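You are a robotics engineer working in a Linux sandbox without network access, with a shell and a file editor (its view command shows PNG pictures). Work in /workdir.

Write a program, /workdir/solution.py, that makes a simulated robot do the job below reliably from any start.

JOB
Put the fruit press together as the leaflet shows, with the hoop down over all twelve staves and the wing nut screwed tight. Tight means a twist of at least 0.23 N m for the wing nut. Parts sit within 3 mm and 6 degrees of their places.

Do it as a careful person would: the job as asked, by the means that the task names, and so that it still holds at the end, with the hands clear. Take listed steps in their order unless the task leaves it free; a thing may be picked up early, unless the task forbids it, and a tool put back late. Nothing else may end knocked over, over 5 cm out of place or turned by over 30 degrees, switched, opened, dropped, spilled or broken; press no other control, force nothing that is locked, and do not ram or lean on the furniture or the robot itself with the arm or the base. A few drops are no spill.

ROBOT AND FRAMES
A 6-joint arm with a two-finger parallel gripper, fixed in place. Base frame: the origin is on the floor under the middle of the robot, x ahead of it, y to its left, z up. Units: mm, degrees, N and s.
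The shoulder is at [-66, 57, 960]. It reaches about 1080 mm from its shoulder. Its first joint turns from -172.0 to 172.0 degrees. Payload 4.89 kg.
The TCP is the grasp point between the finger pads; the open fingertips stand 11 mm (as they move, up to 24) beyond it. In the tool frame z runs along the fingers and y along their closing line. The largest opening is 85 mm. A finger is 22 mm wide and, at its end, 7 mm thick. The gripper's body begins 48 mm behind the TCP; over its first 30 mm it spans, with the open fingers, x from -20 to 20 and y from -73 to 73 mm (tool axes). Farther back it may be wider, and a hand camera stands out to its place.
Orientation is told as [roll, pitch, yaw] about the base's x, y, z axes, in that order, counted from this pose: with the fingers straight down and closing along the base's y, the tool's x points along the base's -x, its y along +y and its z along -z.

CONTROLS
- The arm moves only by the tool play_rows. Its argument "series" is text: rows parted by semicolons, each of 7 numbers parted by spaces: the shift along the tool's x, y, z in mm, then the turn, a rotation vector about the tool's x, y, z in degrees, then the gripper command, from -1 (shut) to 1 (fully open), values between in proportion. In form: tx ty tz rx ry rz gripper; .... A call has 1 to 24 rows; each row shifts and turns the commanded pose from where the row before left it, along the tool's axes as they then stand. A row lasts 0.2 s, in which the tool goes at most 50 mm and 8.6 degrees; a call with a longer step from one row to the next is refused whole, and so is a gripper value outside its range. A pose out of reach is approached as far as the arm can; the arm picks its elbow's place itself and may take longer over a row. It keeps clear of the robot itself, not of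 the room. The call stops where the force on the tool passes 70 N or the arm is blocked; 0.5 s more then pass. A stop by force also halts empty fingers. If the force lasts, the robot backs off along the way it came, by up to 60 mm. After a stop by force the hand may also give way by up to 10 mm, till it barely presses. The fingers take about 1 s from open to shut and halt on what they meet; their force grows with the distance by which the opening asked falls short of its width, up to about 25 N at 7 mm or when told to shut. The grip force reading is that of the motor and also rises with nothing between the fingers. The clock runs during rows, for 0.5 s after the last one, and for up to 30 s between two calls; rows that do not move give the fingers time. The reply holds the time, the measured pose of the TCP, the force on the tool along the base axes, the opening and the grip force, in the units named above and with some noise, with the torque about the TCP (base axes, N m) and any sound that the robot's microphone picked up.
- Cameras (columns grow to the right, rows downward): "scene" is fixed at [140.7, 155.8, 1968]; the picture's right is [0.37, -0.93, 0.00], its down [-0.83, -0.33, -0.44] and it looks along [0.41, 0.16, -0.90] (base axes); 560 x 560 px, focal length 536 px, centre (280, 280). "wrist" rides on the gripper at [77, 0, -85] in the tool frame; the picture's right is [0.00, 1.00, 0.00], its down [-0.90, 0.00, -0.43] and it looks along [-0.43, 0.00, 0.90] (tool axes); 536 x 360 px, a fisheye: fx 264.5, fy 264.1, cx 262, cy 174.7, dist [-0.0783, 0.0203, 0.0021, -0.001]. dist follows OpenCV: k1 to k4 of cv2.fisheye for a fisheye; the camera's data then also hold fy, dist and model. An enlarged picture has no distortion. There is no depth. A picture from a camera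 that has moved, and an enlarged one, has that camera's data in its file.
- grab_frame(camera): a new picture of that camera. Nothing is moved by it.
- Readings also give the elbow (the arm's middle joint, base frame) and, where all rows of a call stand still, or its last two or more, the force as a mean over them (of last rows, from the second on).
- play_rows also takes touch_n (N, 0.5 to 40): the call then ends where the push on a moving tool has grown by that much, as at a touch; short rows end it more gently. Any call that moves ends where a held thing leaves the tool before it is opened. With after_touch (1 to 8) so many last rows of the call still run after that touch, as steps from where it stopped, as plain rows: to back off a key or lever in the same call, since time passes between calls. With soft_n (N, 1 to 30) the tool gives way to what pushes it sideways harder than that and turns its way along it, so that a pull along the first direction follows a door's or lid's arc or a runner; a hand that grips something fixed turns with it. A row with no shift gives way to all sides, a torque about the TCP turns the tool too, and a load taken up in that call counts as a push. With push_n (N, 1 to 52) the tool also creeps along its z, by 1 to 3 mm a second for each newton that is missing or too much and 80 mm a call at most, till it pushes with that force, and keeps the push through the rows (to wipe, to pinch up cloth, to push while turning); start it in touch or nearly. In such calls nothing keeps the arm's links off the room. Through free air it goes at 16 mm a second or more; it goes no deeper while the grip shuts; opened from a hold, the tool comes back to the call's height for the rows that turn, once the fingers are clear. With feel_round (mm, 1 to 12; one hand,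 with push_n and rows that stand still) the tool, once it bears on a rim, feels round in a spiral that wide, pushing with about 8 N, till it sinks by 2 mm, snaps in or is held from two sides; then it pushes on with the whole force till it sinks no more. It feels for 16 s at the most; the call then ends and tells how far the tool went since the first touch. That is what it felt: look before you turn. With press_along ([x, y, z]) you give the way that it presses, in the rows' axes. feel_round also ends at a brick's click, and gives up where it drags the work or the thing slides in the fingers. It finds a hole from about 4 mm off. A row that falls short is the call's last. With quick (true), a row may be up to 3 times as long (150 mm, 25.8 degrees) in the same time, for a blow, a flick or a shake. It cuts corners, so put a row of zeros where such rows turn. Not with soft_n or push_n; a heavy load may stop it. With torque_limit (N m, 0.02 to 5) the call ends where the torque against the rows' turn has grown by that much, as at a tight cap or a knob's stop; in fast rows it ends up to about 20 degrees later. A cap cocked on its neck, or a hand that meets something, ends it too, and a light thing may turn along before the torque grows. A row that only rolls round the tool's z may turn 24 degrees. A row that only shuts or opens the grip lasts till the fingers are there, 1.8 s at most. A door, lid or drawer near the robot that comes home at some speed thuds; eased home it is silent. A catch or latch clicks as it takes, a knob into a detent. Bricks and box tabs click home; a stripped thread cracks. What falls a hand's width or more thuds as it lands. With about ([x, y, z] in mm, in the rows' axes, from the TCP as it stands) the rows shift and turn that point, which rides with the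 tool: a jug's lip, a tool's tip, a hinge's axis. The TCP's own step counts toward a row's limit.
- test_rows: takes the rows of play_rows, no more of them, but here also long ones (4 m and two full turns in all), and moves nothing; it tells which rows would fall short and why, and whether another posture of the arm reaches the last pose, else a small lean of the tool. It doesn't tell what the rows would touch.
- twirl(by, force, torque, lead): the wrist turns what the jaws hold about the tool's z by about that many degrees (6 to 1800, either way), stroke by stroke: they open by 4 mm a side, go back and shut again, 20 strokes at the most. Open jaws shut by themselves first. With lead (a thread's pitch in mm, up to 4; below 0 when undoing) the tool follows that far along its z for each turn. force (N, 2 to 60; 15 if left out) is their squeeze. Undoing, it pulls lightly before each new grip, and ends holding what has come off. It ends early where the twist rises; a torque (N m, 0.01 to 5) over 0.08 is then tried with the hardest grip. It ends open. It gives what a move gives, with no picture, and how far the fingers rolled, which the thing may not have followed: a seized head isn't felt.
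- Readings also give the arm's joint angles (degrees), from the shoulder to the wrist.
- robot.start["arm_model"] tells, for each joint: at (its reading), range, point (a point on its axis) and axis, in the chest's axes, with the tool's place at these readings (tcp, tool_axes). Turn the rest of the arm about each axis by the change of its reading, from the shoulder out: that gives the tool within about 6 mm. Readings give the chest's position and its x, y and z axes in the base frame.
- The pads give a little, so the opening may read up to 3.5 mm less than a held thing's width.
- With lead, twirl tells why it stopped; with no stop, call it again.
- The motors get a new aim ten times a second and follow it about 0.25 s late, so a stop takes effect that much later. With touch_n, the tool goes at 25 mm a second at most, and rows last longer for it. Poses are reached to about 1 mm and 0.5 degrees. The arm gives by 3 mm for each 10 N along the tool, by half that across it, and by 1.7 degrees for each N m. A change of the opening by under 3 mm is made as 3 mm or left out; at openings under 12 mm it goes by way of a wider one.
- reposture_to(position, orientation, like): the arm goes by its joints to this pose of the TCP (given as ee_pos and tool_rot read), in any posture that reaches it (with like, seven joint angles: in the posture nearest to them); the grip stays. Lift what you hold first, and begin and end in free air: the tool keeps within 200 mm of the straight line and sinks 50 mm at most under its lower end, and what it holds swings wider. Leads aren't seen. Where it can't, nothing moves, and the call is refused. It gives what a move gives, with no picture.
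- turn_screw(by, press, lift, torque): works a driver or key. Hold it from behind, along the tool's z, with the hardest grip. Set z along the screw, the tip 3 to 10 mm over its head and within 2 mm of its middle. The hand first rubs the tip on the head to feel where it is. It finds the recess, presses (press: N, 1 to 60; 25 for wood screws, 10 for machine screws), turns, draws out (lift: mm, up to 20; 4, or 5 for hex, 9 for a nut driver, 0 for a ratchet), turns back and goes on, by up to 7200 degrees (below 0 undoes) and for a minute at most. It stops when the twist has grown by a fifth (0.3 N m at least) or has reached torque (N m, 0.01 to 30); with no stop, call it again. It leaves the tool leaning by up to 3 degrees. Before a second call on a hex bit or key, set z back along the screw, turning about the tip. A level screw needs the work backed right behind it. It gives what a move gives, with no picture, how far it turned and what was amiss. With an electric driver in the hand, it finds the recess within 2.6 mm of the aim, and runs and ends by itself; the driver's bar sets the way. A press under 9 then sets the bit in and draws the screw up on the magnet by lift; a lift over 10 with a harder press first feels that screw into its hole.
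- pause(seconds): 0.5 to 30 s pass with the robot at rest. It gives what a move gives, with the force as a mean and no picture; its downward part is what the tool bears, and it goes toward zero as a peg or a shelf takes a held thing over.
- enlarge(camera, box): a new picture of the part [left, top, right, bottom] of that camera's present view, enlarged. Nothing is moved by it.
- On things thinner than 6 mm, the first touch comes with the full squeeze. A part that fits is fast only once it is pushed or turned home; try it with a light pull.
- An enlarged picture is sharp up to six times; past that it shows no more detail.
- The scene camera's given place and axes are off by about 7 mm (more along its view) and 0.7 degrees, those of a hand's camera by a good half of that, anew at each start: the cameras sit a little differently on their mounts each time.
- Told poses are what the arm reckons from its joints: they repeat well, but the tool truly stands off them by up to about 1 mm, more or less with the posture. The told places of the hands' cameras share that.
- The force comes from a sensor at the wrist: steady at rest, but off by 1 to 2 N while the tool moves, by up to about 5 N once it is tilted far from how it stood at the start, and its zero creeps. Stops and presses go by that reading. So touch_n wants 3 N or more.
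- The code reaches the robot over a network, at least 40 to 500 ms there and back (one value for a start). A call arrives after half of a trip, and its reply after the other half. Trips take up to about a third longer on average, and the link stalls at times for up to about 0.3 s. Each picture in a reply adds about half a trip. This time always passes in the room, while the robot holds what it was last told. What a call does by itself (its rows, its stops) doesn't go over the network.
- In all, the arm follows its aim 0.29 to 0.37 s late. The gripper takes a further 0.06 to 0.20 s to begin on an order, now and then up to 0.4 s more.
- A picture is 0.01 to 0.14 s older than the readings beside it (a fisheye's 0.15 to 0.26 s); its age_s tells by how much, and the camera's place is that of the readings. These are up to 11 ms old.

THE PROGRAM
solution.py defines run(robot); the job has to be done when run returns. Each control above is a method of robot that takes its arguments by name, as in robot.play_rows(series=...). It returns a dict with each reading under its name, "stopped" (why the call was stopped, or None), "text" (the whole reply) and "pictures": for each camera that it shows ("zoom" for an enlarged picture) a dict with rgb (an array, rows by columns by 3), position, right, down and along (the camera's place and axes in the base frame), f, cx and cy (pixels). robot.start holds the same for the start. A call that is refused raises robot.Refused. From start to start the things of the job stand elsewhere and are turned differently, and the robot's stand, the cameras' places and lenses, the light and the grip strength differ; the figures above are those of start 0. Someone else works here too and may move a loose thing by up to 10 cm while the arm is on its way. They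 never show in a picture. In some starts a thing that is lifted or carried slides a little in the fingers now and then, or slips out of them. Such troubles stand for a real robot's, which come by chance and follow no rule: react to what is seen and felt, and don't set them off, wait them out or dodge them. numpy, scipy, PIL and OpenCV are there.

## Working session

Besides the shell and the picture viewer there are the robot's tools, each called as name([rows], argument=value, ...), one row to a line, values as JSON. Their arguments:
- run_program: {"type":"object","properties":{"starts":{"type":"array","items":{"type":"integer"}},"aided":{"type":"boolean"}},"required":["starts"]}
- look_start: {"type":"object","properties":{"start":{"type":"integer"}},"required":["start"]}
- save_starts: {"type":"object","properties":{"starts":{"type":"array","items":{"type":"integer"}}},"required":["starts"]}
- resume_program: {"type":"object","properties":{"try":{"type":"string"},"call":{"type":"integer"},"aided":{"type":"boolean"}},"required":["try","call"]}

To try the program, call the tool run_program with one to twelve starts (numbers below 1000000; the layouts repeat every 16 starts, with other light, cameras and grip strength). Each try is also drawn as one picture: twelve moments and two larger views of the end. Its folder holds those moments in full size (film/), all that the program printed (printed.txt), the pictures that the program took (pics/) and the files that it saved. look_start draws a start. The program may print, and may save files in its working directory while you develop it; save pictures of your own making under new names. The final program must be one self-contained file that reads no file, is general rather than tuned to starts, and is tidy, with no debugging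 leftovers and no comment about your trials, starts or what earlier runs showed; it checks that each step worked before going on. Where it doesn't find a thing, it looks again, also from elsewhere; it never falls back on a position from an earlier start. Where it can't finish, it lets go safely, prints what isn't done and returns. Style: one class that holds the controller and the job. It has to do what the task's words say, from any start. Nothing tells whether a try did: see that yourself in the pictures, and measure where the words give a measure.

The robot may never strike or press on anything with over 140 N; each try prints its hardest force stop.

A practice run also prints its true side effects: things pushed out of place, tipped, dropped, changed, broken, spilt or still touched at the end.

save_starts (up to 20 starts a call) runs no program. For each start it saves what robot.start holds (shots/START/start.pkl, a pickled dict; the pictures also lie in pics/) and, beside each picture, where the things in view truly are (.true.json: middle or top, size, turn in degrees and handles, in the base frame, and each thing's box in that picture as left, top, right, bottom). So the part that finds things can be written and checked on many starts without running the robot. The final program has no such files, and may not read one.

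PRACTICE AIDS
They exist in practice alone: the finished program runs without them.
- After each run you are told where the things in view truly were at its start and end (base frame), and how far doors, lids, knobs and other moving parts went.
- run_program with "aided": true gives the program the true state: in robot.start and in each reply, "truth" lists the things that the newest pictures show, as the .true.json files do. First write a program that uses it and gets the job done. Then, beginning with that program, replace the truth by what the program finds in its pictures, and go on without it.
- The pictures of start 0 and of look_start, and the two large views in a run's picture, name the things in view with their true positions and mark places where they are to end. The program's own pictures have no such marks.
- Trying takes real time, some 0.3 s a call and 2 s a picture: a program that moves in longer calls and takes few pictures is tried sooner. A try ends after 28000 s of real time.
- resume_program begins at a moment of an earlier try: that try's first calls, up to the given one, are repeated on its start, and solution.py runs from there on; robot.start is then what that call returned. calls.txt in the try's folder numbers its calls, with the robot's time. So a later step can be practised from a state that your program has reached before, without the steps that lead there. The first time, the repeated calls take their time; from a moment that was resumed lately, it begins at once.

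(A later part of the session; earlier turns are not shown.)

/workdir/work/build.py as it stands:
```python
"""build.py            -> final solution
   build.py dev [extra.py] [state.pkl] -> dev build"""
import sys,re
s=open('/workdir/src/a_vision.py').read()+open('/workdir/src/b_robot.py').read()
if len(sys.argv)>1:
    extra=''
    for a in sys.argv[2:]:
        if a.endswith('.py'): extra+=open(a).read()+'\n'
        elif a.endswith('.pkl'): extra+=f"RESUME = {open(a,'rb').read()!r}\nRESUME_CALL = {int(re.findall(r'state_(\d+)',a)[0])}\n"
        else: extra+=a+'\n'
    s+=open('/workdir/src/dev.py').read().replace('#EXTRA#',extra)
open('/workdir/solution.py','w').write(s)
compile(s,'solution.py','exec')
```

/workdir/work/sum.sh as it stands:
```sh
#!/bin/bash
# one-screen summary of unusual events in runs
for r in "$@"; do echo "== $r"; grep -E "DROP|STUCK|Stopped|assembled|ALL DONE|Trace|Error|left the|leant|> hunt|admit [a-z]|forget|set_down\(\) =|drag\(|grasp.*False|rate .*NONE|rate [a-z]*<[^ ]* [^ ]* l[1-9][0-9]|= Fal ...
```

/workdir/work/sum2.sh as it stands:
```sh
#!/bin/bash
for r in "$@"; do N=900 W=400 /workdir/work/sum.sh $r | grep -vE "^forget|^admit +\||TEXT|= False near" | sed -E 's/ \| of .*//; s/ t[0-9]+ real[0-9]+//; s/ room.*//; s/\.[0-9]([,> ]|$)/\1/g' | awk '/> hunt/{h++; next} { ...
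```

```bash
cd /workdir; sed -n 420,800p src/b_robot.py
```

```text
        rails = [(board.pose, SHAPES[board.kind].solids[1:]) for board in self.boards if board is not without]
        return self.press_bodies() + rails + [(part.pose, SHAPES[part.kind].solids)
                                              for part in self.loose if part is not without]

    def slabs(self):
        """The two boards as bodies."""
        return [(board.pose, SHAPES[board.kind].solids[:1]) for board in self.boards]

    # ----------------------------------------------------------------------------- the pan

    def spot_pan(self, view, centre, half, levels, doubt=6.0):
        """The pan's likeliest pose in one view, with its support; its height is known but for the doubt."""
        options = [(0.0, None)]
        for _, rough in scan(view, "pan", centre, half, levels, YAWS["pan"], pixel=2.5, count=2):
            nearby = rough[2, 3] + np.array([-doubt, 0, doubt])
            for _, pose in scan(view, "pan", rough[:3, 3], 8, nearby, YAWS["pan"], count=1):
                bodies = [(pose @ done.seat, SHAPES[done.kind].solids) for done in self.seated]
                pose = fit([view], "pan", pose, [3, 3, doubt, 0, 0, 3], bodies)
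                options.append((support([view], "pan", pose, bodies), pose))
        return max(options, key=lambda option: option[0])

    def calibrate(self, rough):
        """Measures the pan and the camera's mount from all round; tells whether the views agree."""
        views, poses = [], []
        for stand in ((330, 10, -75), (300, 15, -20, -150), (260, 35, -10), (300, 15, 20, 150), (280, 25, 70)):
            view = self.view_of(carry(rough, [0, 0, 70]), 140, *stand)
            score, pose = self.spot_pan(view, rough[:3, 3], 110, [rough[2, 3]])
            if score > SEEN:
                views, poses, rough = views + [view], poses + [pose], pose
        if len(views) < 4:
            return False
        slopes = np.vstack([np.c_[np.eye(3), -view.told[:3, :3]] for view in views] + [0.2 * np.eye(6)[3:]])
        places = np.r_[np.concatenate([pose[:3, 3] for pose in poses]), np.zeros(3)]
        solution = np.linalg.lstsq(slopes, places, rcond=None)[0]
        mount = np.r_[solution[3:], np.zeros(3)]
        for view in views:
            view.pose = nudged(view.told, mount)
        pan = fit(views, "pan", upright(solution[:3], yaw_of(rough)), [3, 3, 5, 0, 0, 3],
                  reaches=(2.0, 1.4, 1.0, 0.7, 0.5), mount=mount)
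        if min(support([view], "pan", pan) for view in views) < SEEN:
            return False
        self.mount, self.level = mount, pan[2, 3]
        self.pan = max((pan @ upright([0, 0, 0], angle) for angle in range(0, 360, 30)),
                       key=lambda pose: support(views, "spout", pose))
        self.leaflet = [wall(frame(pan[:3, 3] + [130, 0, 0]), 20, 225, 300)]
        keep_shoulder_off(self.arm, pan[0, 3] - 235)
        return True

    def find_pan(self):
        for x, y in ((500, 250), (500, -100), (450, 600), (320, 250), (680, 250), (680, -100), (650, 550)):
            spot = carry(self.arm.chest, [x, y, self.level - self.arm.chest[2, 3]])
            view = self.view_of(spot, 300, 440)
            score, rough = self.spot_pan(view, spot, 220, self.level + np.arange(-60, 61, 12))
            if score > SEEN and (self.calibrate(rough) or self.calibrate(rough)):
                return
        raise Stuck("the pan was not found")

    def track_pan(self, view):
        """Measures the pan anew; tells whether the view shows it where it was."""
        expected = upright([*self.pan[:2, 3], self.level], yaw_of(self.pan))
        score, pose = refine([view], "pan", expected, [1.5, 1.5, 0.3, 0, 0, 0.8], self.press_bodies()[1:])
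        if score > TRACKED:
            self.pan = pose
        return score > TRACKED

    def refind_pan(self):
        """Finds the pan after it was moved, and returns a close view that shows it."""
        place, yaw = self.pan[:3, 3], yaw_of(self.pan)
        for swing in (0, 60, -60, 30, -30):
            view = self.view_of(place + [0, 0, 60], 240, 420, 10, swing)
            score, pose = self.spot_pan(view, place, 130, [self.level], 0.3)
            if score < 0.2:
                continue
            turns = [0, *wrap(yaw_of(pose) - yaw + np.arange(0, 360, 30))]
            angle = max(turns, key=lambda angle: support([view], "spout", upright(pose[:3, 3], yaw + angle))
                        - abs(angle) / 200)
            self.pan = upright(pose[:3, 3], yaw + angle)
            view = self.view_of(carry(self.pan, [0, 0, 100]), 125, 300, 20, swing)
            if self.track_pan(view):
                return view
        raise Stuck("the pan is no longer to be seen")

    def covered(self, points, shift=0):
        """How far these points reach in under the pan, as it stands or shifted."""
        return SHAPES["pan"].radius - np.linalg.norm((points - self.pan[:3, 3] - shift)[:, :2], axis=1).min()

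    def pushes(self, points):
        """The ways to push the pan off these points to a free place, best first: the tool's first
        pose at the rim, and the shift."""
        others = self.slabs() + self.leaflet + [(part.pose, SHAPES[part.kind].solids) for part in self.loose
                                                if self.covered(surface(part.kind, part.pose)) < 0]
        rim, options = carry(self.pan, skin([(0, 102, 3, 55)], 18)), []
        for angle in range(0, 360, 15):
            way, best = turn([0, 0, angle])[:, 0], (8, None)
            for shift in np.arange(15, 106, 10)[:, None] * way:
                if distance(others, rim + shift).min() < 0 or distance(self.table, rim + shift - [0, 0, 60]).max() > 0:
                    break
                gain = self.covered(points) - max(self.covered(points, shift), -12) - 0.1 * np.linalg.norm(shift)
                best = max(best, (gain, shift), key=lambda option: option[0])
            for grip in grips(60, 60, 34, (15, 25, 35), [angle], back=-115) if best[1] is not None else ():
                start, shift = shifted(grip.pose, self.pan[:3, 3]), best[1] + 7 * way
                cost = max(self.awkwardness(shifted(start, [0, 0, 80]), start, 60, self.bodies(), self.level),
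                           self.awkwardness(*[shifted(start, shift)] * 2, 60, others, self.level))
                if cost < CRAMPED:
                    options.append((cost / 5 - best[0], start, shift))
        return [option[1:] for option in sorted(options, key=lambda option: option[0])]

    def uncover(self, points):
        """Pushes the pan off these points, with both fingertips on its rim. Tells whether there was a way to."""
        pushes, self.opening = self.pushes(points), 60
        chosen = self.travel([shifted(start, [0, 0, 80]), start, shifted(start, shift)] for start, shift in pushes)
        if chosen is None:
            return False
        start, shift = pushes[chosen]
        if self.go(start, touch_n=6):
            self.go(shifted(start, shift), stride=5, touch_n=35)
        self.go(shifted(self.aim, -12 * unit(shift)), shifted(self.aim, [0, 0, 80] - 12 * unit(shift)), stride=15)
        self.refind_pan()
        return True

    # ---------------------------------------------------------------------- the loose parts

    def rests(self, part, bodies=()):
        """Whether the part would rest on the table, a board or one of the bodies, and reach into none."""
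        return not self.table or abs(gap_around(part, [*self.table, *self.slabs(), *bodies])) < 4

    def refit(self, views, kind, pose, others):
        """The support and pose of a part near this pose: on the table, on a board or, if it is
        small, leaning on a board's edge."""
        twist = 4 if kind in YAWS else 0
        flat = [upright([*pose[:2, 3], self.level + rise], yaw_of(pose)) for rise in (0, BOARD, BOARD / 2)]
        starts = [start for start in flat[:2] if self.rests(loose_part(kind, start))] or flat[:2]
        score, found = max((refine(views, kind, start, [2.5, 2.5, 0.4, 0, 0, twist], others, tries=1)
                            for start in starts), key=lambda option: option[0])
        leans = lean_of(pose) > 3
        if kind in SMALL and (leans or score < 0.7):
            rival, leaning = refine(views, kind, pose if leans else flat[2], [2, 2, 2, 8, 8, twist],
                                    others, np.array([0, 0, SHAPES[kind].height]))
            if lean_of(leaning) > 5 and rival > score + (0.06 if len(views) > 1 or not leans else -0.2):
                return rival, leaning
        return score, found

    def showing(self, views, part):
        """Those of the views that have enough of the part in sight."""
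        return [view for view in views if len(outline(view, part.kind, part.pose, self.bodies(part))[0]) > 25]

    def remeasure(self, part, views):
        """Measures a part anew; returns False if the views should show it there, and do not."""
        views, others = self.showing(views, part), self.bodies(part)
        if not views:
            return True
        if part.stray:
            score, pose = refine(views, part.kind, part.pose, [1, 1, 1, 1, 1, 2 * (part.kind in YAWS)], others,
                                 np.array([0, 0, SHAPES[part.kind].height / 2]))
        else:
            score, pose = self.refit(views, part.kind, part.pose, others)
        if score > LIKELY:
            part.pose = pose
        return score > LIKELY

    def known(self, kind):
        return [part for part in self.loose if part.kind == kind]

    def forget(self, *parts):
        self.loose = [other for other in self.loose if all(other is not part for part in parts)]

    def failed_on(self, part):
        """The tool's poses in the failed attempts at a part in this place."""
        return [tool for place, tool in self.failures if np.linalg.norm(place - middle_of(part)) < 12]

    def missing(self, kind):
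        """Whether fewer loose parts of this kind are known than are still needed."""
        return len(self.known(kind)) < sum(step.kind == kind for step in self.steps[len(self.seated):])

    def admit(self, parts, least):
        """Notes the best of these finds as far as they are missing and can lie where they seem to."""
        for part in sorted(parts, key=lambda part: 0.05 * len(self.failed_on(part)) - part.score):
            seated = [loose_part(done.kind, self.pan @ done.seat) for done in self.seated if done.kind == part.kind]
            if (part.score > least and self.missing(part.kind) and len(self.failed_on(part)) < 7
                    and not any(overlap(other, part) for other in self.loose + seated)
                    and self.rests(part, self.bodies() + self.leaflet if part.stray else ())):
                self.loose.append(part)

    def standing(self, views, kinds):
        """The parts of these kinds that seem to stand on the table or on a board, as two views
        show them. A single kind is searched for more keenly."""
        press, found, keen = self.press_bodies(), [], len(kinds) == 1
        for kind in kinds:
            guesses = [loose_part(kind, pose, score) for view in views for score, pose in scan(
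                view, kind, view.spot, view.half, self.level + np.array([0, BOARD]), YAWS.get(kind, (0.0,)),
                count=24 if keen else 6) if score > (0.28 if keen else 0.38) and apart(pose, self.pan) > 80]
            tried = []
            for guess in sorted(guesses, key=lambda guess: -guess.score):
                showing = [view for view in views if len(outline(view, kind, guess.pose, press)[0]) > 15
                           and apart(frame(view.spot), guess.pose) < 1.2 * view.half]
                taken = any(part.score > SURE and overlap(part, guess) for part in found + self.loose)
                if len(showing) > 1 and not taken and len(tried) < 40 and all(
                        apart(guess.pose, pose) > 5 for pose in tried):
                    tried.append(guess.pose)
                    guess.score, guess.pose = self.refit(showing, kind, guess.pose, press)
                    found.append(guess)
        return found

    def strays(self, views, kind):
        """The parts of this kind that seem to lie any way round the spot that the views look at."""
        find = {"stave": find_staves, "nut": find_nuts}.get(kind, partial(find_rounds, kind))
        spot, others = views[0].spot, self.bodies() + self.leaflet
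        return [loose_part(kind, pose, score, True)
                for score, pose in find(views, spot - [230, 230, 24], spot + [230, 230, 220], others)]

    def sweep(self, forward, swing):
        """Views of the table to both sides of the pan."""
        spots = [self.pan[:3, 3] + [forward - 20, side, 0] for side in np.arange(-440, 500, 155)]
        if self.tool[1, 3] > self.pan[1, 3]:
            spots.reverse()
        return [self.view_of(spot, 240, 400, 5, swing) for spot in spots]

    def find_rack(self, views):
        """The pose of the rack, found by the staves that stand in it, or None."""
        self.admit(self.standing(views, ["stave"]), LIKELY)
        staves, self.loose = [part.pose for part in self.loose], []
        if len(staves) < 6:
            return None
        inner = min(staves, key=lambda pose: sum(apart(pose, other) for other in staves))
        options = []
        for slot in RACK_SLOTS:
            score, rack = refine(views, "rack", upright(np.r_[inner[:2, 3], self.level + BOARD] - slot),
                                 [1.5, 1.5, 0, 0, 0, 0.7], tries=1)
            filled = sum(apart(rack @ frame(place), pose) < 5 for place in RACK_SLOTS for pose in staves)
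            options.append((score + 0.02 * filled, rack))
        score, rack = max(options, key=lambda option: option[0])
        return rack if score > 0.45 else None

    def measure_board(self, board, views):
        score, pose = refine(views, board.kind, board.pose, [3, 3, 0, 0, 0, 1], self.bodies(board))
        if score > SEEN:
            board.pose = pose

    def survey(self):
        """Finds the rack, the board, the leaflet and the table's edges, which go with it, and the parts."""
        for stand in ((0, 0), (60, 40), (-60, -40)):
            views = self.sweep(*stand)
            rack = self.find_rack(views)
            if rack is not None:
                break
        else:
            raise Stuck("the rack of staves was not found")
        self.boards = [loose_part("rack", rack), loose_part("board", rack @ frame([0, -580, 0]))]
        self.table = [(rack, [(-181, 900, -750, 900, -100, -BOARD)])]
        self.leaflet = [wall(rack @ frame([147, -301, -BOARD]), 30, 211, 300)]
        keep_shoulder_off(self.arm, rack[0, 3] - 202)
        self.measure_board(self.boards[1], views)
        self.loose = [loose_part("stave", rack @ upright(slot, 90)) for slot in RACK_SLOTS]
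        self.admit(self.standing(views, list(filter(self.missing, SHAPES))), LIKELY)

    def hunt(self, place):
        """Looks from all round at a place where parts may have been moved or have fallen."""
        self.hunts += 1
        spot, swing = np.r_[place[:2], self.level + 20], wrap(23 * self.hunts, 60)
        views = [self.view_of(spot, 200, 380, slant, swing + veer)
                 for slant, veer in ((30, -80), (30, 0), (0, 0), (30, 80))]
        if apart(self.pan, frame(spot)) < 200 and not self.track_pan(views[2]):
            self.refind_pan()
        for board in self.boards:
            if apart(board.pose, frame(spot)) < 200:
                self.measure_board(board, views)
        self.forget(*(part for part in self.loose
                      if apart(part.pose, frame(spot)) < 170 and not self.remeasure(part, views)))
        for kind in filter(self.missing, SHAPES):
            standing = self.standing(views, [kind])
            self.admit(standing, SURE)
            if self.missing(kind):
                self.admit(self.strays(views, kind), SEEN - 0.06 * (kind == "nut"))
                self.admit(standing, LIKELY)

    def search(self, kind):
        """The known loose parts of this kind. While there is none, it hunts ever more widely, and at
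        last under the pan."""
        for forward in (0, 110, -70):
            for place in [*self.spills[::-1], *self.pan[:3, 3] + [(forward, y, 0) for y in (200, -200, 0, 400, -400)]]:
                if self.known(kind):
                    return self.known(kind)
                self.hunt(place)
        place = self.pan[:3, 3]
        if not self.known(kind) and self.uncover(place[None]):
            self.hunt(2 * place - self.pan[:3, 3])
        if not self.known(kind):
            raise Stuck(f"no {kind} was found")
        return self.known(kind)

    def review(self, part):
        """Looks at a part and at its neighbours, and searches for those that have moved. Returns
        the view if the part is where it was."""
        view = self.view_of(middle_of(part), 110 if part.kind == "stave" else 190, 330)
        near = [other for other in self.loose if other is part or (
            other.kind != "stave" and not other.stray and apart(other.pose, part.pose) < view.half)]
        if apart(self.pan, part.pose) < view.half + 40 and not self.track_pan(view):
            self.refind_pan()
        self.lose(*(other for other in near if not self.remeasure(other, [view])))
        return view if any(other is part for other in self.loose) else None

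    def lose(self, *parts):
        """Gives up what is known of these parts, and looks for them anew."""
        self.forget(*parts)
        for part in parts:
            self.failures.append((middle_of(part), self.aim))
            if self.missing(part.kind):
                self.hunt(middle_of(part))

    # ------------------------------------------------------------------------------ picking

    def room(self, tool, opening, bodies, floor):
        """How far the hand and the wrist stay from the bodies; minus infinity if the arm does not
        reach the pose, or the fingers would go below the floor."""
        hand = carry(tool, hand_skin(opening))
        angles = posture(self.arm, tool) if hand[:, 2].min() > floor - 1 else None
        if angles is None:
            return -np.inf
        bodies = [body for body in bodies if apart(body[0], tool) < 380] + self.leaflet
        wrist, back = wrist_points(self.arm, angles), hand[hand_skin(opening)[:, 2] < -50]
        return min(distance(bodies, hand).min(), back[:, 2].min() - floor,
                   min(distance(bodies, wrist).min(), wrist[:, 2].min() - floor) - 58)

    def awkwardness(self, start, goal, opening, bodies, floor):
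        """Small for a way down with room around it, on which the hand comes from the robot's side."""
        room = np.inf
        for pose in [goal, *steps_between(goal, start, 50, 8)]:
            room = room if room == -np.inf else min(room, self.room(pose, opening, bodies, floor))
        return CRAMPED * (room < -1) + 3 * max(0, 18 - room) + 0.1 * (180 - lean_of(goal)) \
            + 0.06 * abs(wrap(yaw_of(goal) - 0.7 * polar(self.arm, goal[:3, 3])[1]))

    def obstacles(self, part):
        """What the hand has to keep off when it takes this part, and the level on which that lies.
        What stands behind the leaflet's line is not known, so the hand stays before it."""
        points = surface(part.kind, part.pose)
        floor = points[:, 2].min()
        line = max(self.leaflet[0][0][0, 3] + 3, points[:, 0].max() + 8)
        behind = wall(frame([line, part.pose[1, 3], self.level]), 20, 2000, 600)
        return self.bodies(part) + [behind] + (self.slabs() if floor < self.level + 4 else []), floor

    def rate(self, part, grips):
        """The grips that the arm can take on the part and their costs, best first. Grips like
        those that have failed on it count as worse."""
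        bodies, floor = self.obstacles(part)
        options = []
        for grip in grips:
            goal = part.pose @ grip.pose
            if abs(goal[2, 1]) < 0.57 and lean_of(goal) > 120:
                alike = sum((np.abs(np.diag(goal.T @ tool))[1:3] > [0.9, 0.98]).sum() for tool in self.failed_on(part))
                cost = self.awkwardness(hover(part, grip), goal, grip.opening, bodies, floor)
                cost += 20 * max(0, 1.5 - self.room(goal, grip.width, bodies, floor)) if part.stray else 0
                options.append((cost + 50 * alike + 15 * (grip.opening - grip.width < 10), grip))
        return sorted((option for option in options if option[0] < np.inf), key=lambda option: option[0])

    def take(self, part, grips, views=()):
        """Goes over the part, measures it from there and grasps it by the first of the grips that
        the arm reaches; tells whether it is in the hand."""
        self.opening = grips[0].opening if grips else OPEN
        chosen = self.travel(([hover(part, grip), part.pose @ grip.pose] for grip in grips), self.bodies(part))
        if chosen is not None:
            before, model = part.pose, SHAPES[part.kind]
            view = self.look(middle_of(part), max(model.radius, model.height / 2) + 20)
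            if self.remeasure(part, [*views, view]) and all(
                    support([near], part.kind, part.pose, self.bodies(part)) > LIKELY
                    for near in self.showing([view], part)):
                if np.linalg.norm(turn_vector(before[:3, :3].T @ part.pose[:3, :3])) > 12:
                    return False
                if self.grasp(part, grips[chosen]):
                    return True
        self.lose(part)
        return False

    def grasp(self, part, grip):
        """Comes down on the part, grips and lifts it; tells whether it is in the hand."""
        goal, start = part.pose @ grip.pose, hover(part, grip)
        self.opening = grip.opening
        self.go(start)
        if not self.go(goal, touch_n=5) and self.tool[2, 3] < goal[2, 3] + 4:
            self.go(shifted(self.aim, [0, 0, 2]))
        if self.tool[2, 3] < goal[2, 3] + 6.5:
            self.set_jaws(0)
```

```bash
cd /workdir; sed -n 800,1170p src/b_robot.py; cat src/dev.py
```

```text
            self.set_jaws(0)
            if abs(self.width - grip.width + 1) < 3.5:
                taken = inverse(self.tool) @ part.pose
                taken[1, 3] -= (taken @ grip.pose)[1, 3]
                if part.kind == "stave" and taken[2, 2] > 0:
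                    taken = taken @ overturned(part.kind)
                self.held = SimpleNamespace(kind=part.kind, pose=taken, taken=taken, width=self.width, grip=grip)
                self.forget(part)
                if self.go(start, touch_n=12 if fallen(part) else 40):
                    return True
                self.held = None
            self.set_jaws(grip.opening)
        self.go(start, stride=12)
        return False

    def roomier(self, part):
        """The shift that slides a part over the table to where it has most room around and above
        it, or None if that gains little."""
        bodies, floor = self.obstacles(part)

        def gaps(shift):
            return [gap_around(loose_part(part.kind, shifted(part.pose, shift + [0, 0, z])), bodies + self.leaflet)
                    for z in (0, 25, 50)]

        here = gaps(np.zeros(3))
        best, merit = None, min(here) + 5
        for angle in range(0, 360, 15) if floor < self.level + BOARD + 4 else ():
            for length in range(8, 130, 8):
                shift = turn([0, 0, angle]) @ [length, 0, 0]
                there, below = gaps(shift), np.r_[(middle_of(part) + shift)[:2], self.level - 45]
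                if there[0] < min(here[0], 0) - 1.5:
                    break
                if min(*there, 40) - 0.05 * length > merit and distance(self.table, below) < -35:
                    best, merit = shift, min(*there, 40) - 0.05 * length
        return best

    def drag(self, part):
        """Slides a lying stave to where it has more room, with the shut fingertips pressing on it.
        Tells whether there was a way to."""
        shift, (bodies, floor), options = self.roomier(part), self.obstacles(part), []
        if shift is None:
            return False
        for along, grip in product((52, 30, 75, 10, 95), grips(0, 0, 0, (0, 25, -25), range(0, 360, 30))):
            point = carry(part.pose, [0, 0, along])
            column = point + np.arange(0, 30, 0.5)[:, None] * [0, 0, 1]
            top = column[distance([(part.pose, [STAVE])], column) < 0.5][-1]
            start = shifted(grip.pose, top)
            cost = max(self.awkwardness(shifted(pose, [0, 0, 100]), pose, 0, bodies, floor)
                       for pose in (start, shifted(start, shift)))
            options.append((cost + abs(along - 52) / 2, start))
        starts = [start for cost, start in sorted(options, key=lambda option: option[0]) if cost < CRAMPED]
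        self.opening = 0
        chosen = self.travel([shifted(start, [0, 0, 100]), start, shifted(start, shift)] for start in starts)
        if chosen is None:
            return False
        start = starts[chosen]
        if self.go(shifted(start, [0, 0, 5]), touch_n=5):
            self.go(shifted(start, [0, 0, -5]), touch_n=4)
            self.play([self.aim] * 2 + steps_between(self.aim, shifted(self.aim, shift), 6, 8),
                      push_n=6, press_along=list(-self.aim[2, :3]))
        self.aim = self.tool
        self.go(shifted(self.aim, [0, 0, 100]), stride=20)
        return True

    def move_aside(self, part):
        """Lifts a fallen round part and lays it on its side in the open. Tells whether there was a way to."""
        options = self.rate(part, side_grips(part.kind, (75, 90, 105, 120, 135)))
        if options and self.take(part, [grip for cost, grip in options if cost < CRAMPED + 200]):
            back = unit(np.cross(part.pose[:3, 2], [0, 0, 1])) * max(lean_of(part.pose) - 90, 0)
            points = surface(part.kind, frame(rotation=turn(back) @ part.pose[:3, :3]))
            self.set_down(frame(-np.r_[points[:, :2].mean(0), points[:, 2].min()], turn(back) @ part.pose[:3, :3]))
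        return bool(options)

    def make_room(self, part):
        """Takes away the standing part that is nearest to a fallen one, or else moves that one.
        Tells whether there was a way to."""
        def gap(other):
            return gap_around(part, [(other.pose, SHAPES[other.kind].solids)])

        near = [other for other in self.loose if not other.stray and gap(other) < 30]
        if not near:
            return self.drag(part) if part.kind == "stave" else self.move_aside(part)
        other = min(near, key=gap)
        step = next(step for step in self.steps if step.kind == other.kind)
        if self.take(other, [grip for _, grip in self.rate(other, step.grips)]):
            self.set_down()
        return True

    def stand_up(self, part):
        """Stands a fallen part up. Where it lies cramped, that is tried by turns with making room."""
        options = self.rate(part, righting_grips(part.kind))
        cramped = not options or options[0][0] > CRAMPED
        if cramped != len(self.failed_on(part)) % 2 and self.make_room(part):
            self.lose(part)
        elif self.take(part, [grip for cost, grip in options if cost < CRAMPED + 200]):
            self.set_down()

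    def free_places(self, rest):
        """The tool's poses that rest the held part in this pose on a free place of a board, best first.
        A lying part's top is to point to the robot."""
        held, bodies = self.held, self.bodies()
        rack, board = (board.pose for board in self.boards)
        spots = [carry(board, [x, y, 0]) for x in range(-100, 101, 25) for y in range(-90, 91, 30)]
        spots += [carry(rack, [x, -128, 0]) for x in range(-100, 101, 50)]
        gaps = [min(gap_around(loose_part(held.kind, frame(spot)), bodies), 50) for spot in spots]
        ranks = np.argsort([abs(polar(self.arm, spot)[0] - 500) / 8 - gap for spot, gap in zip(spots, gaps)])
        for first in range(0, len(spots), 8):
            options = []
            for (rank, i), yaw in product(enumerate(ranks[first:first + 8]), range(0, 360, 30)):
                pose = upright(spots[i], yaw) @ rest
                goal = pose @ inverse(held.pose)
                cost = self.awkwardness(shifted(goal, [0, 0, 45]), goal, held.grip.opening, bodies, spots[i][2] - 3)
                if cost < CRAMPED and gap_around(loose_part(held.kind, pose), bodies) > 2:
                    options.append((cost + 2 * rank + 40 * pose[0, 2], goal))
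            if options:
                return [goal for _, goal in sorted(options, key=lambda option: option[0])]
        return []

    def set_down(self, rest=np.eye(4)):
        """Stands the held part on a free place, or lays it there in this pose."""
        held, goals = self.held, self.free_places(rest)
        chosen = self.travel([shifted(goal, [0, 0, 45]), goal] for goal in goals)
        if chosen is None:
            raise Stuck(f"the {held.kind} cannot be set down")
        if self.go(shifted(goals[chosen], [0, 0, 6]), touch_n=5):
            self.play([shifted(goals[chosen], [0, 0, z]) for z in np.arange(5, -16, -1.5)], touch_n=4)
        pose, lies = self.tool @ held.pose, lean_of(rest) > 1
        self.release()
        self.loose.append(loose_part(held.kind, pose if lies else upright(pose[:3, 3], yaw_of(pose)), stray=lies))

    def pick(self, step, grips):
        """Takes up a loose part for this step. Stray ones come first, as they may be in the way."""
        for _ in range(40):
            part = min(self.search(step.kind), key=lambda part: (
                len(self.failed_on(part)) // 3, not part.stray, part.score < SEEN - 0.04,
                polar(self.arm, part.pose[:3, 3])[0]))
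            views = [] if part.stray else [self.review(part)]
            if None in views:
                continue
            points = surface(part.kind, part.pose)
            trapped = points[:, 2].max() < self.level + 32 and self.covered(points) > -1
            if trapped and (not fallen(part) or len(self.failed_on(part)) % 3 == 2) and self.uncover(points):
                continue
            if fallen(part):
                self.stand_up(part)
            elif self.take(part, [grip for _, grip in self.rate(part, grips)], views):
                return
        raise Stuck(f"the {step.name} could not be taken up")

    # ------------------------------------------------------------------------------ placing

    def over_seat(self, step, yaw, z, grip=None):
        """The tool's pose that holds the part, as it is held or with this grip, upright over its seat
        with its underside at z."""
        return self.pan @ upright([*step.seat[:2, 3], z], yaw) @ (grip.pose if grip else inverse(self.held.pose))

    def reaches_seat(self, step, grip):
        """Whether the arm gets the part down to its seat with this grip."""
        return any(all(posture(self.arm, self.over_seat(step, yaw, z, grip)) is not None
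                       for z in (SPINDLE_TOP + 25, SPINDLE_TOP / 2, step.seat[2, 3] - 15)) for yaw in step.yaws)

    def bring(self, step):
        """Takes the held part over its seat, turned so that the hand has most room. Returns the
        part's yaw on the pan, or None."""
        bodies, seat = self.bodies()[len(self.seated) + 1:], step.seat[2, 3]
        yaws = sorted(step.yaws, key=lambda yaw: self.awkwardness(
            *(self.over_seat(step, yaw, z) for z in (step.entry + 20, seat)),
            self.held.grip.opening, bodies, self.level))
        chosen = self.travel([self.over_seat(step, yaw, z) for z in (SPINDLE_TOP + 25, seat - 15)] for yaw in yaws)
        return None if chosen is None else yaws[chosen]

    def measure_held(self):
        """Measures how the part lies in the fingers, through which it may have slid."""
        kind, pose = self.held.kind, self.tool @ self.held.taken
        height = SHAPES[kind].height
        view = self.look(carry(pose, [0, 0, height / 2 - 5]), max(SHAPES[kind].radius, height / 2) + 20)
        view.blockers = view.blockers[:1]
        spread = {"stave": [0.4, 0.7, 2, 0.5, 1, 0.5], "hoop": [1.5, 1, 2, 2, 2, 0],
                  "nut": [1.5, 0.7, 2, 1, 2, 3]}.get(kind, [1.5, 0.7, 2, 0.7, 2, 0])
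        pivot = carry(inverse(pose) @ self.tool, [0, 0, 15])
        score, pose = max((refine([view], kind.replace("stave", "held stave"), shifted(pose, [0, 0, -slide]),
                                  spread, self.press_bodies(), pivot)
                           for slide in range(0, 29 if height > 50 else 15, 7)), key=lambda option: option[0])
        if score > LIKELY:
            self.held.pose = inverse(self.tool) @ pose

    def measure_pan(self, step):
        """Measures the pan from where the hand stands; tells whether it was where it had been."""
        return self.track_pan(self.look(carry(self.pan, [*step.seat[:2, 3] / 2, SOCKET_TOP]), 110))

    def rise(self, step, pose):
        """How far a part with this pose stands over the place where it should come to rest."""
        return pose[2, 3] - self.pan[2, 3] - step.rest

    def lower(self, step, yaw, offset):
        """Lowers the held part by touch, slowly through its entry, at an offset along the hand's
        level axes. A stave that meets the socket's rim feels round for it. Tells whether it went in."""
        aside = turn([0, 0, yaw_of(self.aim)])[:, :2] @ offset
        heights = [*np.arange(4, -4, -1.0) + step.entry, *np.linspace(step.entry - 4, step.rest - 15, 8)]
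        poses = [shifted(self.over_seat(step, yaw, z), aside) for z in heights]
        if self.go(shifted(poses[0], [0, 0, 8]), poses[0], touch_n=6):
            self.play(poses, touch_n=5)
        depth, gap = step.entry - step.rest, self.rise(step, self.tool @ self.held.pose)
        if step.kind == "stave" and abs(gap - depth) < 6:
            self.play([self.aim] * 3, push_n=6, feel_round=5, press_along=list(-self.aim[2, :3]))
            self.go(shifted(self.aim, [0, 0, -35]), touch_n=8)
        elif 2.5 < gap <= depth - 6:
            self.go(poses[-1], touch_n=12)
        return self.rise(step, self.tool @ self.held.pose) < np.clip(depth - 8, 4, 10)

    def place(self, step):
        """Sets the held part on its seat. Where it catches, it is lifted, measured anew and tried
        a little aside. Tells whether it got there."""
        for probe in PROBES:
            yaw = self.bring(step)
            if yaw is None:
                continue
            self.measure_held()
            if not self.measure_pan(step):
                self.refind_pan()
            elif self.lower(step, yaw, probe):
                return True
        return False

    def release(self, opening=None):
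        opening, self.held = opening or self.held.grip.width + 10, None
        self.set_jaws(opening)
        self.go(shifted(self.aim, [0, 0, 25]), stride=12)

    def locate(self, step):
        """Looks at the press; returns the step's part if it is on or over its seat, else None."""
        slant, rises, yaws, spread = 20, (0, 12), [0], [0.5, 0.5, 3, 0, 0, 0]
        if step.kind == "stave":
            slant, rises, spread = 40, [0], [0.5, 0.5, 0.3, 0.8, 0.8, 0]
        elif step.kind == "hoop":
            spread[3:5] = 2, 2
        elif step.kind == "nut":
            yaws, spread[5] = range(0, 180, 20), 4
        for swing in (0, 70, -70):
            view = self.view_of(carry(self.pan, [0, 0, 100]), 125, 300, slant, swing)
            if not self.track_pan(view):
                view = self.refind_pan()
            others = self.press_bodies()[:len(self.seated)]
            score, pose = max((refine([view], step.kind, self.pan @ step.seat @ upright([0, 0, rise], yaw),
                                      spread, others) for rise, yaw in product(rises, yaws)),
                              key=lambda option: option[0])
            if score > SEEN:
                return loose_part(step.kind, pose, score, True)
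        return None

    def fit_in(self, step):
        """Brings a part to the step's seat and checks that it is there; the nut only to the thread.
        Returns the part's pose."""
        choices = sorted([step.grips, step.spare], key=lambda grips: not self.reaches_seat(step, grips[0]))
        for _ in range(10):
            with suppress(Slipped):
                self.pick(step, choices[0])
                if not self.place(step):
                    self.set_down()
                    choices.reverse()
                    continue
                self.release()
            place = self.tool[:3, 3]
            self.seated.append(step)
            part = self.locate(step)
            if part and self.rise(step, part.pose) < 4:
                return part.pose
            self.seated.pop()
            if part:
                self.loose.append(part)
            else:
                self.spills.append(place)
                self.hunt(place)
        raise Stuck(f"the {step.name} could not be seated")

    # ----------------------------------------------------------------------------- the nut

    def roll(self, angle, stride, lead=0.0, **options):
        """Screws the hand along its own axis, clockwise from above if the angle is positive."""
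        angles = np.linspace(0, angle, int(np.ceil(abs(angle) / stride)) + 1)[1:]
        return self.play([self.aim @ upright([0, 0, lead * done / 360], done) for done in angles], **options)

    def spin(self, start, first_turn):
        """Turns the gripped nut on by half turns; tells whether it has met resistance."""
        for angle in [first_turn] + [180] * 7:
            if not self.roll(angle, 20, lead=4, torque_limit=0.12):
                return True
            self.set_jaws(80)
            self.roll(-180, 23, lead=4)
            self.true_up(frame(start[:3, 3], self.aim[:3, :3]))
            self.set_jaws(0)
        return False

    def twist(self, idle, span):
        """Turns the gripped nut slowly on, the fingers coming to bear on its wings; tells whether
        it got tight within this span."""
        while span > 0:
            lack = TIGHT - (self.moment[2] - idle)
            if lack < 0:
                return True
            angle = np.clip(1.5 + lack / 0.08, 2, 6)
            self.roll(angle, 2)
            span -= angle
        return False

    def tighten(self, step, nut):
        """Screws the nut down and twists it tight."""
        last_yaw = polar(self.arm, nut[:3, 3])[1] - 75
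        snug = False
        for _ in range(10):
            down = self.rise(step, nut) < -5.5
            first_turn = (yaw_of(nut) - last_yaw) % 180
            grip = step.grips[0]
            start = upright([*self.pan[:2, 3], self.level + step.seat[2, 3] + 4], last_yaw + first_turn) @ grip.pose
            self.opening = grip.opening
            if self.travel([[shifted(start, [0, 0, 45])]]) is None:
                continue
            if self.go(start, touch_n=5):
                self.true_up(start)
            idle = self.moment[2]
            self.set_jaws(0)
            tight = False
            if snug and down:
                tight = self.twist(idle, first_turn + 90)
            elif snug:
                self.roll(first_turn - 210, 20, torque_limit=0.3)
                snug = False
            else:
                snug = self.spin(start, first_turn + 1)
            self.release(grip.opening + 10)
            seen = self.locate(step)
            if seen is None:
                raise Stuck("the wing nut is no longer to be seen on the spindle")
            nut = seen.pose
            if tight and self.rise(step, nut) < -5.5:
                return
        raise Stuck("the wing nut did not get tight")

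    # ----------------------------------------------------------------------------- the job

    def withdraw(self):
        """Puts down what is still held, and takes the open hand up and clear of the press."""
        with suppress(Slipped, Stuck, self.robot.Refused):
            if self.held:
                self.set_down()
        with suppress(Slipped):
            if self.held:
                self.go(shifted(self.aim, [0, 0, self.level - self.aim[2, 3]]), touch_n=5)
                self.release()
        self.opening = min(max(self.width, self.opening), OPEN)
        self.go(shifted(self.overhead(self.aim), [0, 0, 30]))

    def assemble(self):
        try:
            self.find_pan()
            self.survey()
            for step in self.steps:
                pose = self.fit_in(step)
            self.tighten(self.steps[-1], pose)
            print("The press is assembled and its wing nut is tight.")
        except (Stuck, self.robot.Refused) as trouble:
            undone = [step.name for step in self.steps[len(self.seated):]] + ["tightening the wing nut"]
            print(f"Stopped: {trouble}. Not done: {', '.join(undone)}.")
        self.withdraw()


def run(robot):
    FruitPress(robot).assemble()


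# ======================================================================= DEV ONLY
import pickle, time, traceback
_say = print
_trace = open('trace.txt', 'w')
def print(*a):
    _say(*a, file=_trace, flush=True)
    if str(a[0]).startswith(('The press', 'Stopped', 'Traceback', 'END', 'STUCK', 'ALL DONE')): _say(*a)
np.set_printoptions(suppress=True, precision=1, linewidth=200)


def short(v):
    if isinstance(v, np.ndarray) and v.shape == (4, 4):
        lean = lean_of(v)
        return f"<{v[0,3]:.1f},{v[1,3]:.1f},{v[2,3]:.1f} y{yaw_of(v):.1f} l{min(lean,180-lean):.1f}>"
    if isinstance(v, SimpleNamespace):
        if hasattr(v, 'rgb'): return f"view{getattr(v,'n','')}"
        if hasattr(v, 'name'): return v.name
        if hasattr(v, 'kind'): return f"{v.kind}{short(v.pose)}" + (f"s{v.score:.2f}" if hasattr(v, 'score') else '')
        return 'ns'
    if isinstance(v, (float, np.floating)): return f"{v:.2f}"
    if isinstance(v, (list, tuple)):
        return '[' + ','.join(short(x) for x in v[:6]) + (',..' if len(v) > 6 else '') + ']'
    return str(v)[:60]


class Spy:
    def __init__(s, robot): s.r = robot; s.start = robot.start; s.Refused = robot.Refused; s.n = 0; s.last = robot.start; s.t = 0
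    def __getattr__(s, name):
        def call(**kw):
            s.n += 1
            r = getattr(s.r, name)(**kw); s.last = r; s.t = r.get('time', s.t)
            if any(w in r['text'] for w in ('sound', 'hear', 'thud', 'click', 'crack', 'left the')): print('      TEXT', [l for l in r['text'].split('\n') if any(w in l for w in ('sound', 'hear', 'thud', 'click', 'crack', 'left the'))])
            if name == 'test_rows' and 'would fall short' in r: print('      SHORT', r['text'][:110])
            if name == 'play_rows' and any(w in r['text'] for w in ('out of reach', 'leant')): print('      REACH', [l[:150] for l in r['text'].split('\n') if 'reach' in l or 'leant' in l])
            if (r.get('stopped') and 'as much as was asked' not in r['stopped']) or name in ('twirl',):
                print(f"      #{s.n} {name} stopped={str(r.get('stopped')).replace('the force on the tool changed by as much as was asked','TOUCH').split('; the commanded pose now')[0]}", {k: v for k, v in r.items() if not k.startswith('stopped') and k not in ('stopped','text','time','ee_pos','tool_rot','force','moment','gripper_width','gripper_force','joint angles','elbow','pictures','chest position','chest axes','truth',"joints allow a turn about the tool's z of")})
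            return r
        return call


class Dev(FruitPress):
    def __init__(s, robot):
        s.depth = 0; s.log = []; s.t0 = time.time()
        super().__init__(Spy(robot))
    def play(s, poses, **o):
        ok = super().play(poses, **o)
        e = inverse(s.tool) @ poses[-1]
        if VERBOSE or not ok or 'torque_limit' in o or (len(s.seated) == 20 and not s.held):
            print('  ' * s.depth + f"#{s.robot.n} t{s.robot.t:.0f} play{ {k: v for k, v in o.items() if k != 'press_along'} } n{len(poses)} ok={ok} {short(s.tool)} err{s.tool[:3,3]-poses[-1][:3,3]}{turn_vector(e[:3,:3])} F{s.force} M[{s.moment[0]:.2f} {s.moment[1]:.2f} {s.moment[2]:.2f}] w{s.width}")
        return ok
    def true_up(s, goal):
        n, m = s.robot.n, inverse(s.tool) @ goal
        super().true_up(goal)
        if s.robot.n > n: print('  ' * s.depth + f'#{n} trued {m[:3,3]} {turn_vector(m[:3,:3])} -> {(inverse(s.tool) @ goal)[:3,3]}')
    def travel(s, plans, *a):
        r = super().travel(plans, *a)
        if r != 0: print('  ' * s.depth + f'#{s.robot.n} travel = {r}')
        s.j1 = min(getattr(s, 'j1', 99), s.angles[0])
        return r
    def rate(s, part, grips):
        t = time.time(); r = super().rate(part, grips)
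        if r:
            g = r[0][1]
            print('  ' * s.depth + f'#{s.robot.n} rate {short(part)} n{len(r)} cost {r[0][0]:.0f} w{g.width} o{g.opening} {short(part.pose @ g.pose)} room {s.room(part.pose @ g.pose, g.opening, *s.obstacles(part)):.1f} {time.time()-t:.1f}s')
        else: print('  ' * s.depth + f'#{s.robot.n} rate {short(part)} NONE')
        return r
    def remeasure(s, part, views):
        before = part.pose; r = super().remeasure(part, views)
        if not r or part.stray or not hasattr(views[-1], 'spot'): print('  ' * s.depth + f"remeasure {part.kind} {short(before)} -> {short(part.pose)} = {r} near {support(views[-1:], part.kind, part.pose, s.bodies(part)):.2f} view{views[-1].n}")
        return r
    def admit(s, parts, least):
        n = len(s.loose); super().admit(parts, least)
        print('  ' * s.depth + '  admit', ' '.join(short(p) for p in s.loose[n:]), '| of', [parts[0].kind, 'stray' if parts[0].stray else 'up', least] if parts else '', [round(p.score, 2) for p in sorted(parts, key=lambda p: -p.score)[:5]] if n else '')
    def forget(s, *parts):
        if parts and not s.held: print('  ' * s.depth + '  forget', ' '.join(short(p) for p in parts))
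        super().forget(*parts)
    def look(s, point, radius):
        v = super().look(point, radius); v.n = len(s.log)
        ok, jpg = cv2.imencode('.jpg', v.rgb, [cv2.IMWRITE_JPEG_QUALITY, 97, cv2.IMWRITE_JPEG_SAMPLING_FACTOR, cv2.IMWRITE_JPEG_SAMPLING_FACTOR_444])
        s.log.append(dict(png=jpg, told=v.told, f=v.f, centre=v.centre, tool=s.tool, width=s.width, mount=s.mount.copy(), point=point, call=s.robot.n, pan=s.pan, held=s.held and (s.held.kind, s.held.pose), nseated=len(s.seated), loose=[(p.kind, p.pose) for p in s.loose], boards=[b.pose for b in s.boards]))
        return v
    def state(s):
        st = {k: v for k, v in s.__dict__.items() if k not in ('robot', 'log', 'lens', 'depth', 't0', 'steps')}
        st['seated'] = [0] * len(s.seated)
        return st


def traced_method(name):
    inner = getattr(FruitPress, name)
    def method(s, *a, **k):
        if name in CHECKPOINTS:
            pickle.dump(s.state(), open(f'state_{s.robot.n:04d}.pkl', 'wb'))
        if name in HEADS: print('  ' * s.depth + f"#{s.robot.n} t{s.robot.t:.0f} real{time.time()-s.t0:.0f} > {name}({','.join(short(x) for x in a)})")
        s.depth += 1; before = s.held and s.held.pose; n0 = len(LAST)
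        try: r = inner(s, *a, **k)
        finally: s.depth -= 1
        print('  ' * s.depth + f"#{s.robot.n} {name}({','.join(short(x) for x in a[:3])}) = {short(r)}" + (f"  pan{short(s.pan)} mount{np.round(s.mount,2).tolist()}" if name == 'calibrate' else '') + (f"  pan{short(s.pan)} s{short(LAST[n0:])}" if name == 'track_pan' else '') + (f" s{short(LAST[n0:])} moved{short(inverse(before) @ s.held.pose)}{turn_vector((inverse(before) @ s.held.pose)[:3,:3])} w{s.width}" if name == 'measure_held' and s.held else '') + (f" gap{s.rise(a[0], s.tool @ s.held.pose):.1f}" if name == 'lower' and s.held else '') + (f" s{max(LAST[-{'nut':18,'stave':1}.get(a[0].kind,2):]):.2f} rel{short(inverse(s.pan @ a[0].seat) @ r.pose)}" if name == 'locate' and r is not None else '') + (f" Mz{s.moment[2]:.2f} {short(s.tool)}" if name in ('twist', 'spin') else '') + (f" w{s.width}" if name == 'grasp' else ''))
        return r
    return method


LAST = [0]
_refine = refine
def refine(*a, **k):
    r = _refine(*a, **k); LAST.append(r[0])
    return r
VERBOSE = False
CHECKPOINTS = ('fit_in', 'place', 'tighten')
HEADS = ('fit_in', 'tighten', 'hunt', 'set_down')
QUIET = ('note', 'play', 'go', 'set_jaws', 'within_reach', 'overhead', 'travel', 'look', 'vantages', 'route', 'view_of', 'bodies', 'press_bodies', 'refit', 'room', 'survey', 'seat_of', 'over_seat', 'gap', 'hiding_pan', 'awkwardness', 'measure_pan', 'obstacles', 'rate', 'remeasure', 'admit', 'forget', 'missing', 'refuted', 'search', 'standing', 'strays', 'reaches_seat', 'release', 'rise', 'roll', 'assemble', 'slabs', 'rests', 'showing', 'known', 'failed_on', 'sweep', 'lose', 'take', 'true_up', 'free_places', 'measure_board', 'covered', 'pushes')
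for _name, _f in list(vars(FruitPress).items()):
    if callable(_f) and not _name.startswith('_') and _name not in QUIET:
        setattr(Dev, _name, traced_method(_name))
RESUME = None
MAIN = lambda d: d.assemble()
#EXTRA#


def run(robot):
    if RESUME is not None:
        st = pickle.loads(RESUME)
        d = Dev.__new__(Dev); d.depth = 0; d.log = []; d.t0 = time.time(); d.__dict__.update(st)
        d.robot = Spy(robot); d.robot.n = RESUME_CALL
        d.lens = make_view(robot.grab_frame(camera='wrist')['pictures']['wrist']); d.robot.n += 1
        d.steps = leaflet(); d.seated = d.steps[:len(d.seated)]
        d.find_pan = d.survey = lambda: None
        d.fit_in = lambda step, inner=d.fit_in: None if any(step is s for s in d.seated) else inner(step)
    else:
        d = Dev(robot)
    try:
        MAIN(d)
    except Exception:
        print(traceback.format_exc())
    finally:
        print('END real', time.time() - d.t0, 'sim', d.robot.t, 'calls', d.robot.n, 'pics', len(d.log), 'min j1', getattr(d, 'j1', None))
        pickle.dump(d.log, open('log.pkl', 'wb'))
```

```bash
cd /workdir; ls runs/043_start514 | head -50; python work/build.py dev runs/043_start514/state_0581.pkl && echo built; for s in 512 513 516 517 518 519 520 521 522 523; do echo "== $s"; N=14 W=170 work/sum2.sh 043_start$s; done 2>&1 | cut -c1-190 | head -150
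```

```text
calls.txt
film
film.png
log.pkl
pics
printed.txt
solution.py
state_0056.pkl
state_0067.pkl
state_0079.pkl
state_0090.pkl
state_0103.pkl
state_0113.pkl
state_0129.pkl
state_0139.pkl
state_0152.pkl
state_0163.pkl
state_0176.pkl
state_0186.pkl
state_0199.pkl
state_0209.pkl
state_0223.pkl
state_0234.pkl
state_0250.pkl
state_0261.pkl
state_0276.pkl
state_0286.pkl
state_0298.pkl
state_0308.pkl
state_0324.pkl
state_0334.pkl
state_0349.pkl
state_0359.pkl
state_0372.pkl
state_0383.pkl
state_0397.pkl
state_0407.pkl
state_0419.pkl
state_0429.pkl
state_0441.pkl
state_0451.pkl
state_0463.pkl
state_0569.pkl
state_0581.pkl
trace.txt
built
== 512
== 043_start512
(1 hunts) admit block<575,450,908 y-0 l0>s0.65
#569 spin(<619,255,1129 y-4 l0>,47.08) = False Mz0.03 <620,255,1128 y128 l0>
#597 spin(<619,255,1129 y125 l0>,177.34) = True Mz-0.15 <619,255,1128 y-3 l0>
#616 twist(0.03,138.11) = True Mz0.52 <620,255,1130 y-36 l0>
The press is assembled and its wing nut is tight.
END real 1706.655728340149 sim 1200 calls 623 pics 122 min j1 -33
== 513
== 043_start513
#491 rate nut<767,514,903 y1 l14>s0.38 n3 cost 51 w28 o44 <765,514,935 y1 l10>
#547 spin(<582,239,1130 y12 l0>,63.88) = False Mz-0.01 <581,239,1129 y128 l0>
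#575 spin(<582,239,1130 y124 l0>,175.47) = True Mz-0.07 <582,238,1128 y13 l0>
#596 twist(0.02,165.37) = True Mz0.48 <582,237,1130 y-18 l0>
The press is assembled and its wing nut is tight.
END real 1769.3530766963959 sim 1270 calls 603 pics 116 min j1 -34
== 516
== 043_start516
(1 hunts) admit strainer<423,92,909 y-0 l0>s0.57
#363 play_rows stopped=stopped in row 18: the held thing left the tool; the commanded pose is now the measured one {'heard': 'thud'}
#374 locate(stave 11) = None
(1 hunts) admit stave<517,412,903 y117 l68>s0.63
#386 rate stave<517,412,903 y117 l68>s0.63 n12 cost 1 w26 o40 <582,461,960 y35 l8>
#400 set_down() = None
#460 play_rows stopped=stopped in row 6: the held thing left the tool; the commanded pose is now the measured one {}
#471 locate(hoop) = None
(1 hunts) admit hoop<573,101,920 y-0 l8>s0.67
#549 rate block<550,729,903 y-0 l11>s0.39 n19 cost 4 w54 o70 <550,732,928 y90 l14>
(2 hunts) admit nut<594,468,909 y137 l1>s0.55
#676 spin(<504,303,1130 y3 l0>,45.59) = False Mz-0.01 <504,302,1129 y138 l0>
#708 spin(<505,303,1130 y-39 l0>,2.19) = True Mz-0.28 <504,302,1128 y-20 l0>
== 517
== 043_start517
#331 play_rows stopped=stopped in row 7: the held thing left the tool; the commanded pose is now the measured one {'heard': 'thud'}
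#342 locate(stave 10) = None
(1 hunts) admit stave<611,574,904 y-96 l80>s0.61
#354 rate stave<611,574,904 y-96 l80>s0.61 n28 cost 44 w26 o40 <549,580,937 y-5 l5>
#369 set_down() = None
#617 spin(<405,242,1130 y28 l0>,69.21) = False Mz0.01 <405,242,1130 y139 l0>
#644 spin(<405,242,1130 y138 l0>,178.99) = True Mz-0.10 <405,242,1128 y29 l0>
#663 twist(0.03,168.99) = True Mz0.52 <404,242,1130 y-4 l0>
The press is assembled and its wing nut is tight.
END real 2026.6865317821503 sim 1441 calls 670 pics 128 min j1 -39
== 518
== 043_start518
#476 rate washer<401,539,908 y-0 l25>s0.66 n34 cost 17 w40 o56 <391,536,932 y106 l24>
#555 spin(<572,342,1131 y4 l0>,46.66) = False Mz0.01 <571,342,1130 y137 l0>
#583 spin(<571,342,1131 y134 l0>,176.35) = True Mz-0.02 <571,341,1130 y16 l0>
#610 twist(0.03,154.46) = True Mz0.54 <571,341,1131 y-47 l0>
The press is assembled and its wing nut is tight.
END real 1921.9295182228088 sim 1299 calls 617 pics 116 min j1 -40
== 519
== 043_start519
(1 hunts) admit ram<337,-118,909 y-0 l0>s0.61
#407 play_rows stopped=stopped in row 2: the held thing left the tool; the commanded pose is now the measured one {}
#418 locate(hoop) = None
(1 hunts) admit hoop<472,-121,908 y-0 l0>s0.70
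#486 play_rows stopped=stopped in row 2: the held thing left the tool; the commanded pose is now the measured one {}
#497 locate(block 2) = None
(1 hunts) admit block<320,367,909 y-0 l0>s0.64
#634 spin(<429,181,1129 y43 l0>,93.00) = False Mz0.05 <429,181,1130 y130 l0>
#666 spin(<429,181,1129 y-48 l0>,1.29) = True Mz-0.01 <429,181,1128 y42 l0>
#693 twist(0.04,200.08) = True Mz0.71 <429,181,1129 y-10 l0>
The press is assembled and its wing nut is tight.
END real 2056.446924686432 sim 1482 calls 700 pics 140 min j1 -42
== 520
== 043_start520
#562 spin(<561,294,1130 y-4 l0>,41.31) = False Mz-0.03 <560,294,1130 y134 l0>
#593 spin(<561,294,1130 y-41 l0>,3.94) = True Mz-0.29 <562,293,1129 y-27 l0>
#613 twist(0.00,120.62) = True Mz0.53 <560,294,1130 y-55 l0>
The press is assembled and its wing nut is tight.
END real 1882.438922405243 sim 1296 calls 620 pics 116 min j1 -39
== 521
== 043_start521
#452 rate block<390,544,906 y0 l18>s0.64 n57 cost 15 w54 o70 <382,547,929 y89 l21>
#484 play_rows stopped=stopped in row 3: the held thing left the tool; the commanded pose is now the measured one {}
#495 locate(washer) = None
(1 hunts) admit washer<608,448,908 y-0 l0>s0.65
admit nut<741,577,898 y89 l0>s0.60
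#592 spin(<482,291,1129 y45 l0>,86.70) = False Mz-0.01 <483,290,1130 y138 l0>
#619 spin(<482,291,1129 y138 l0>,180.05) = True Mz-0.08 <483,291,1128 y45 l0>
#639 twist(0.01,185.93) = True Mz0.53 <482,291,1129 y14 l0>
The press is assembled and its wing nut is tight.
END real 1848.4973180294037 sim 1371 calls 647 pics 130 min j1 -48
== 522
== 043_start522
#457 rate block<443,669,903 y-0 l14>s0.34 n50 cost 17 w54 o70 <443,678,926 y90 l4>
(1 hunts) admit block<487,699,898 y0 l0>s0.54
#573 spin(<399,240,1129 y2 l0>,43.38) = False Mz0.01 <400,241,1128 y139 l0>
#601 spin(<399,240,1129 y139 l0>,180.42) = True Mz-0.07 <399,241,1127 y-0 l0>
#622 twist(0.02,147.03) = True Mz0.51 <400,241,1129 y-31 l0>
The press is assembled and its wing nut is tight.
END real 1801.5707638263702 sim 1271 calls 629 pics 121 min j1 -62
== 523
== 043_start523
#541 spin(<523,339,1129 y29 l0>,68.83) = False Mz0.02 <523,339,1128 y140 l0>
#569 spin(<522,339,1129 y136 l0>,176.49) = True Mz0.03 <525,338,1127 y30 l0>
#584 twist(0.02,142.62) = True Mz0.50 <522,338,1130 y-5 l0>
The press is assembled and its wing nut is tight.
END real 1677.450570821762 sim 1159 calls 591 pics 116 min j1 -40
```

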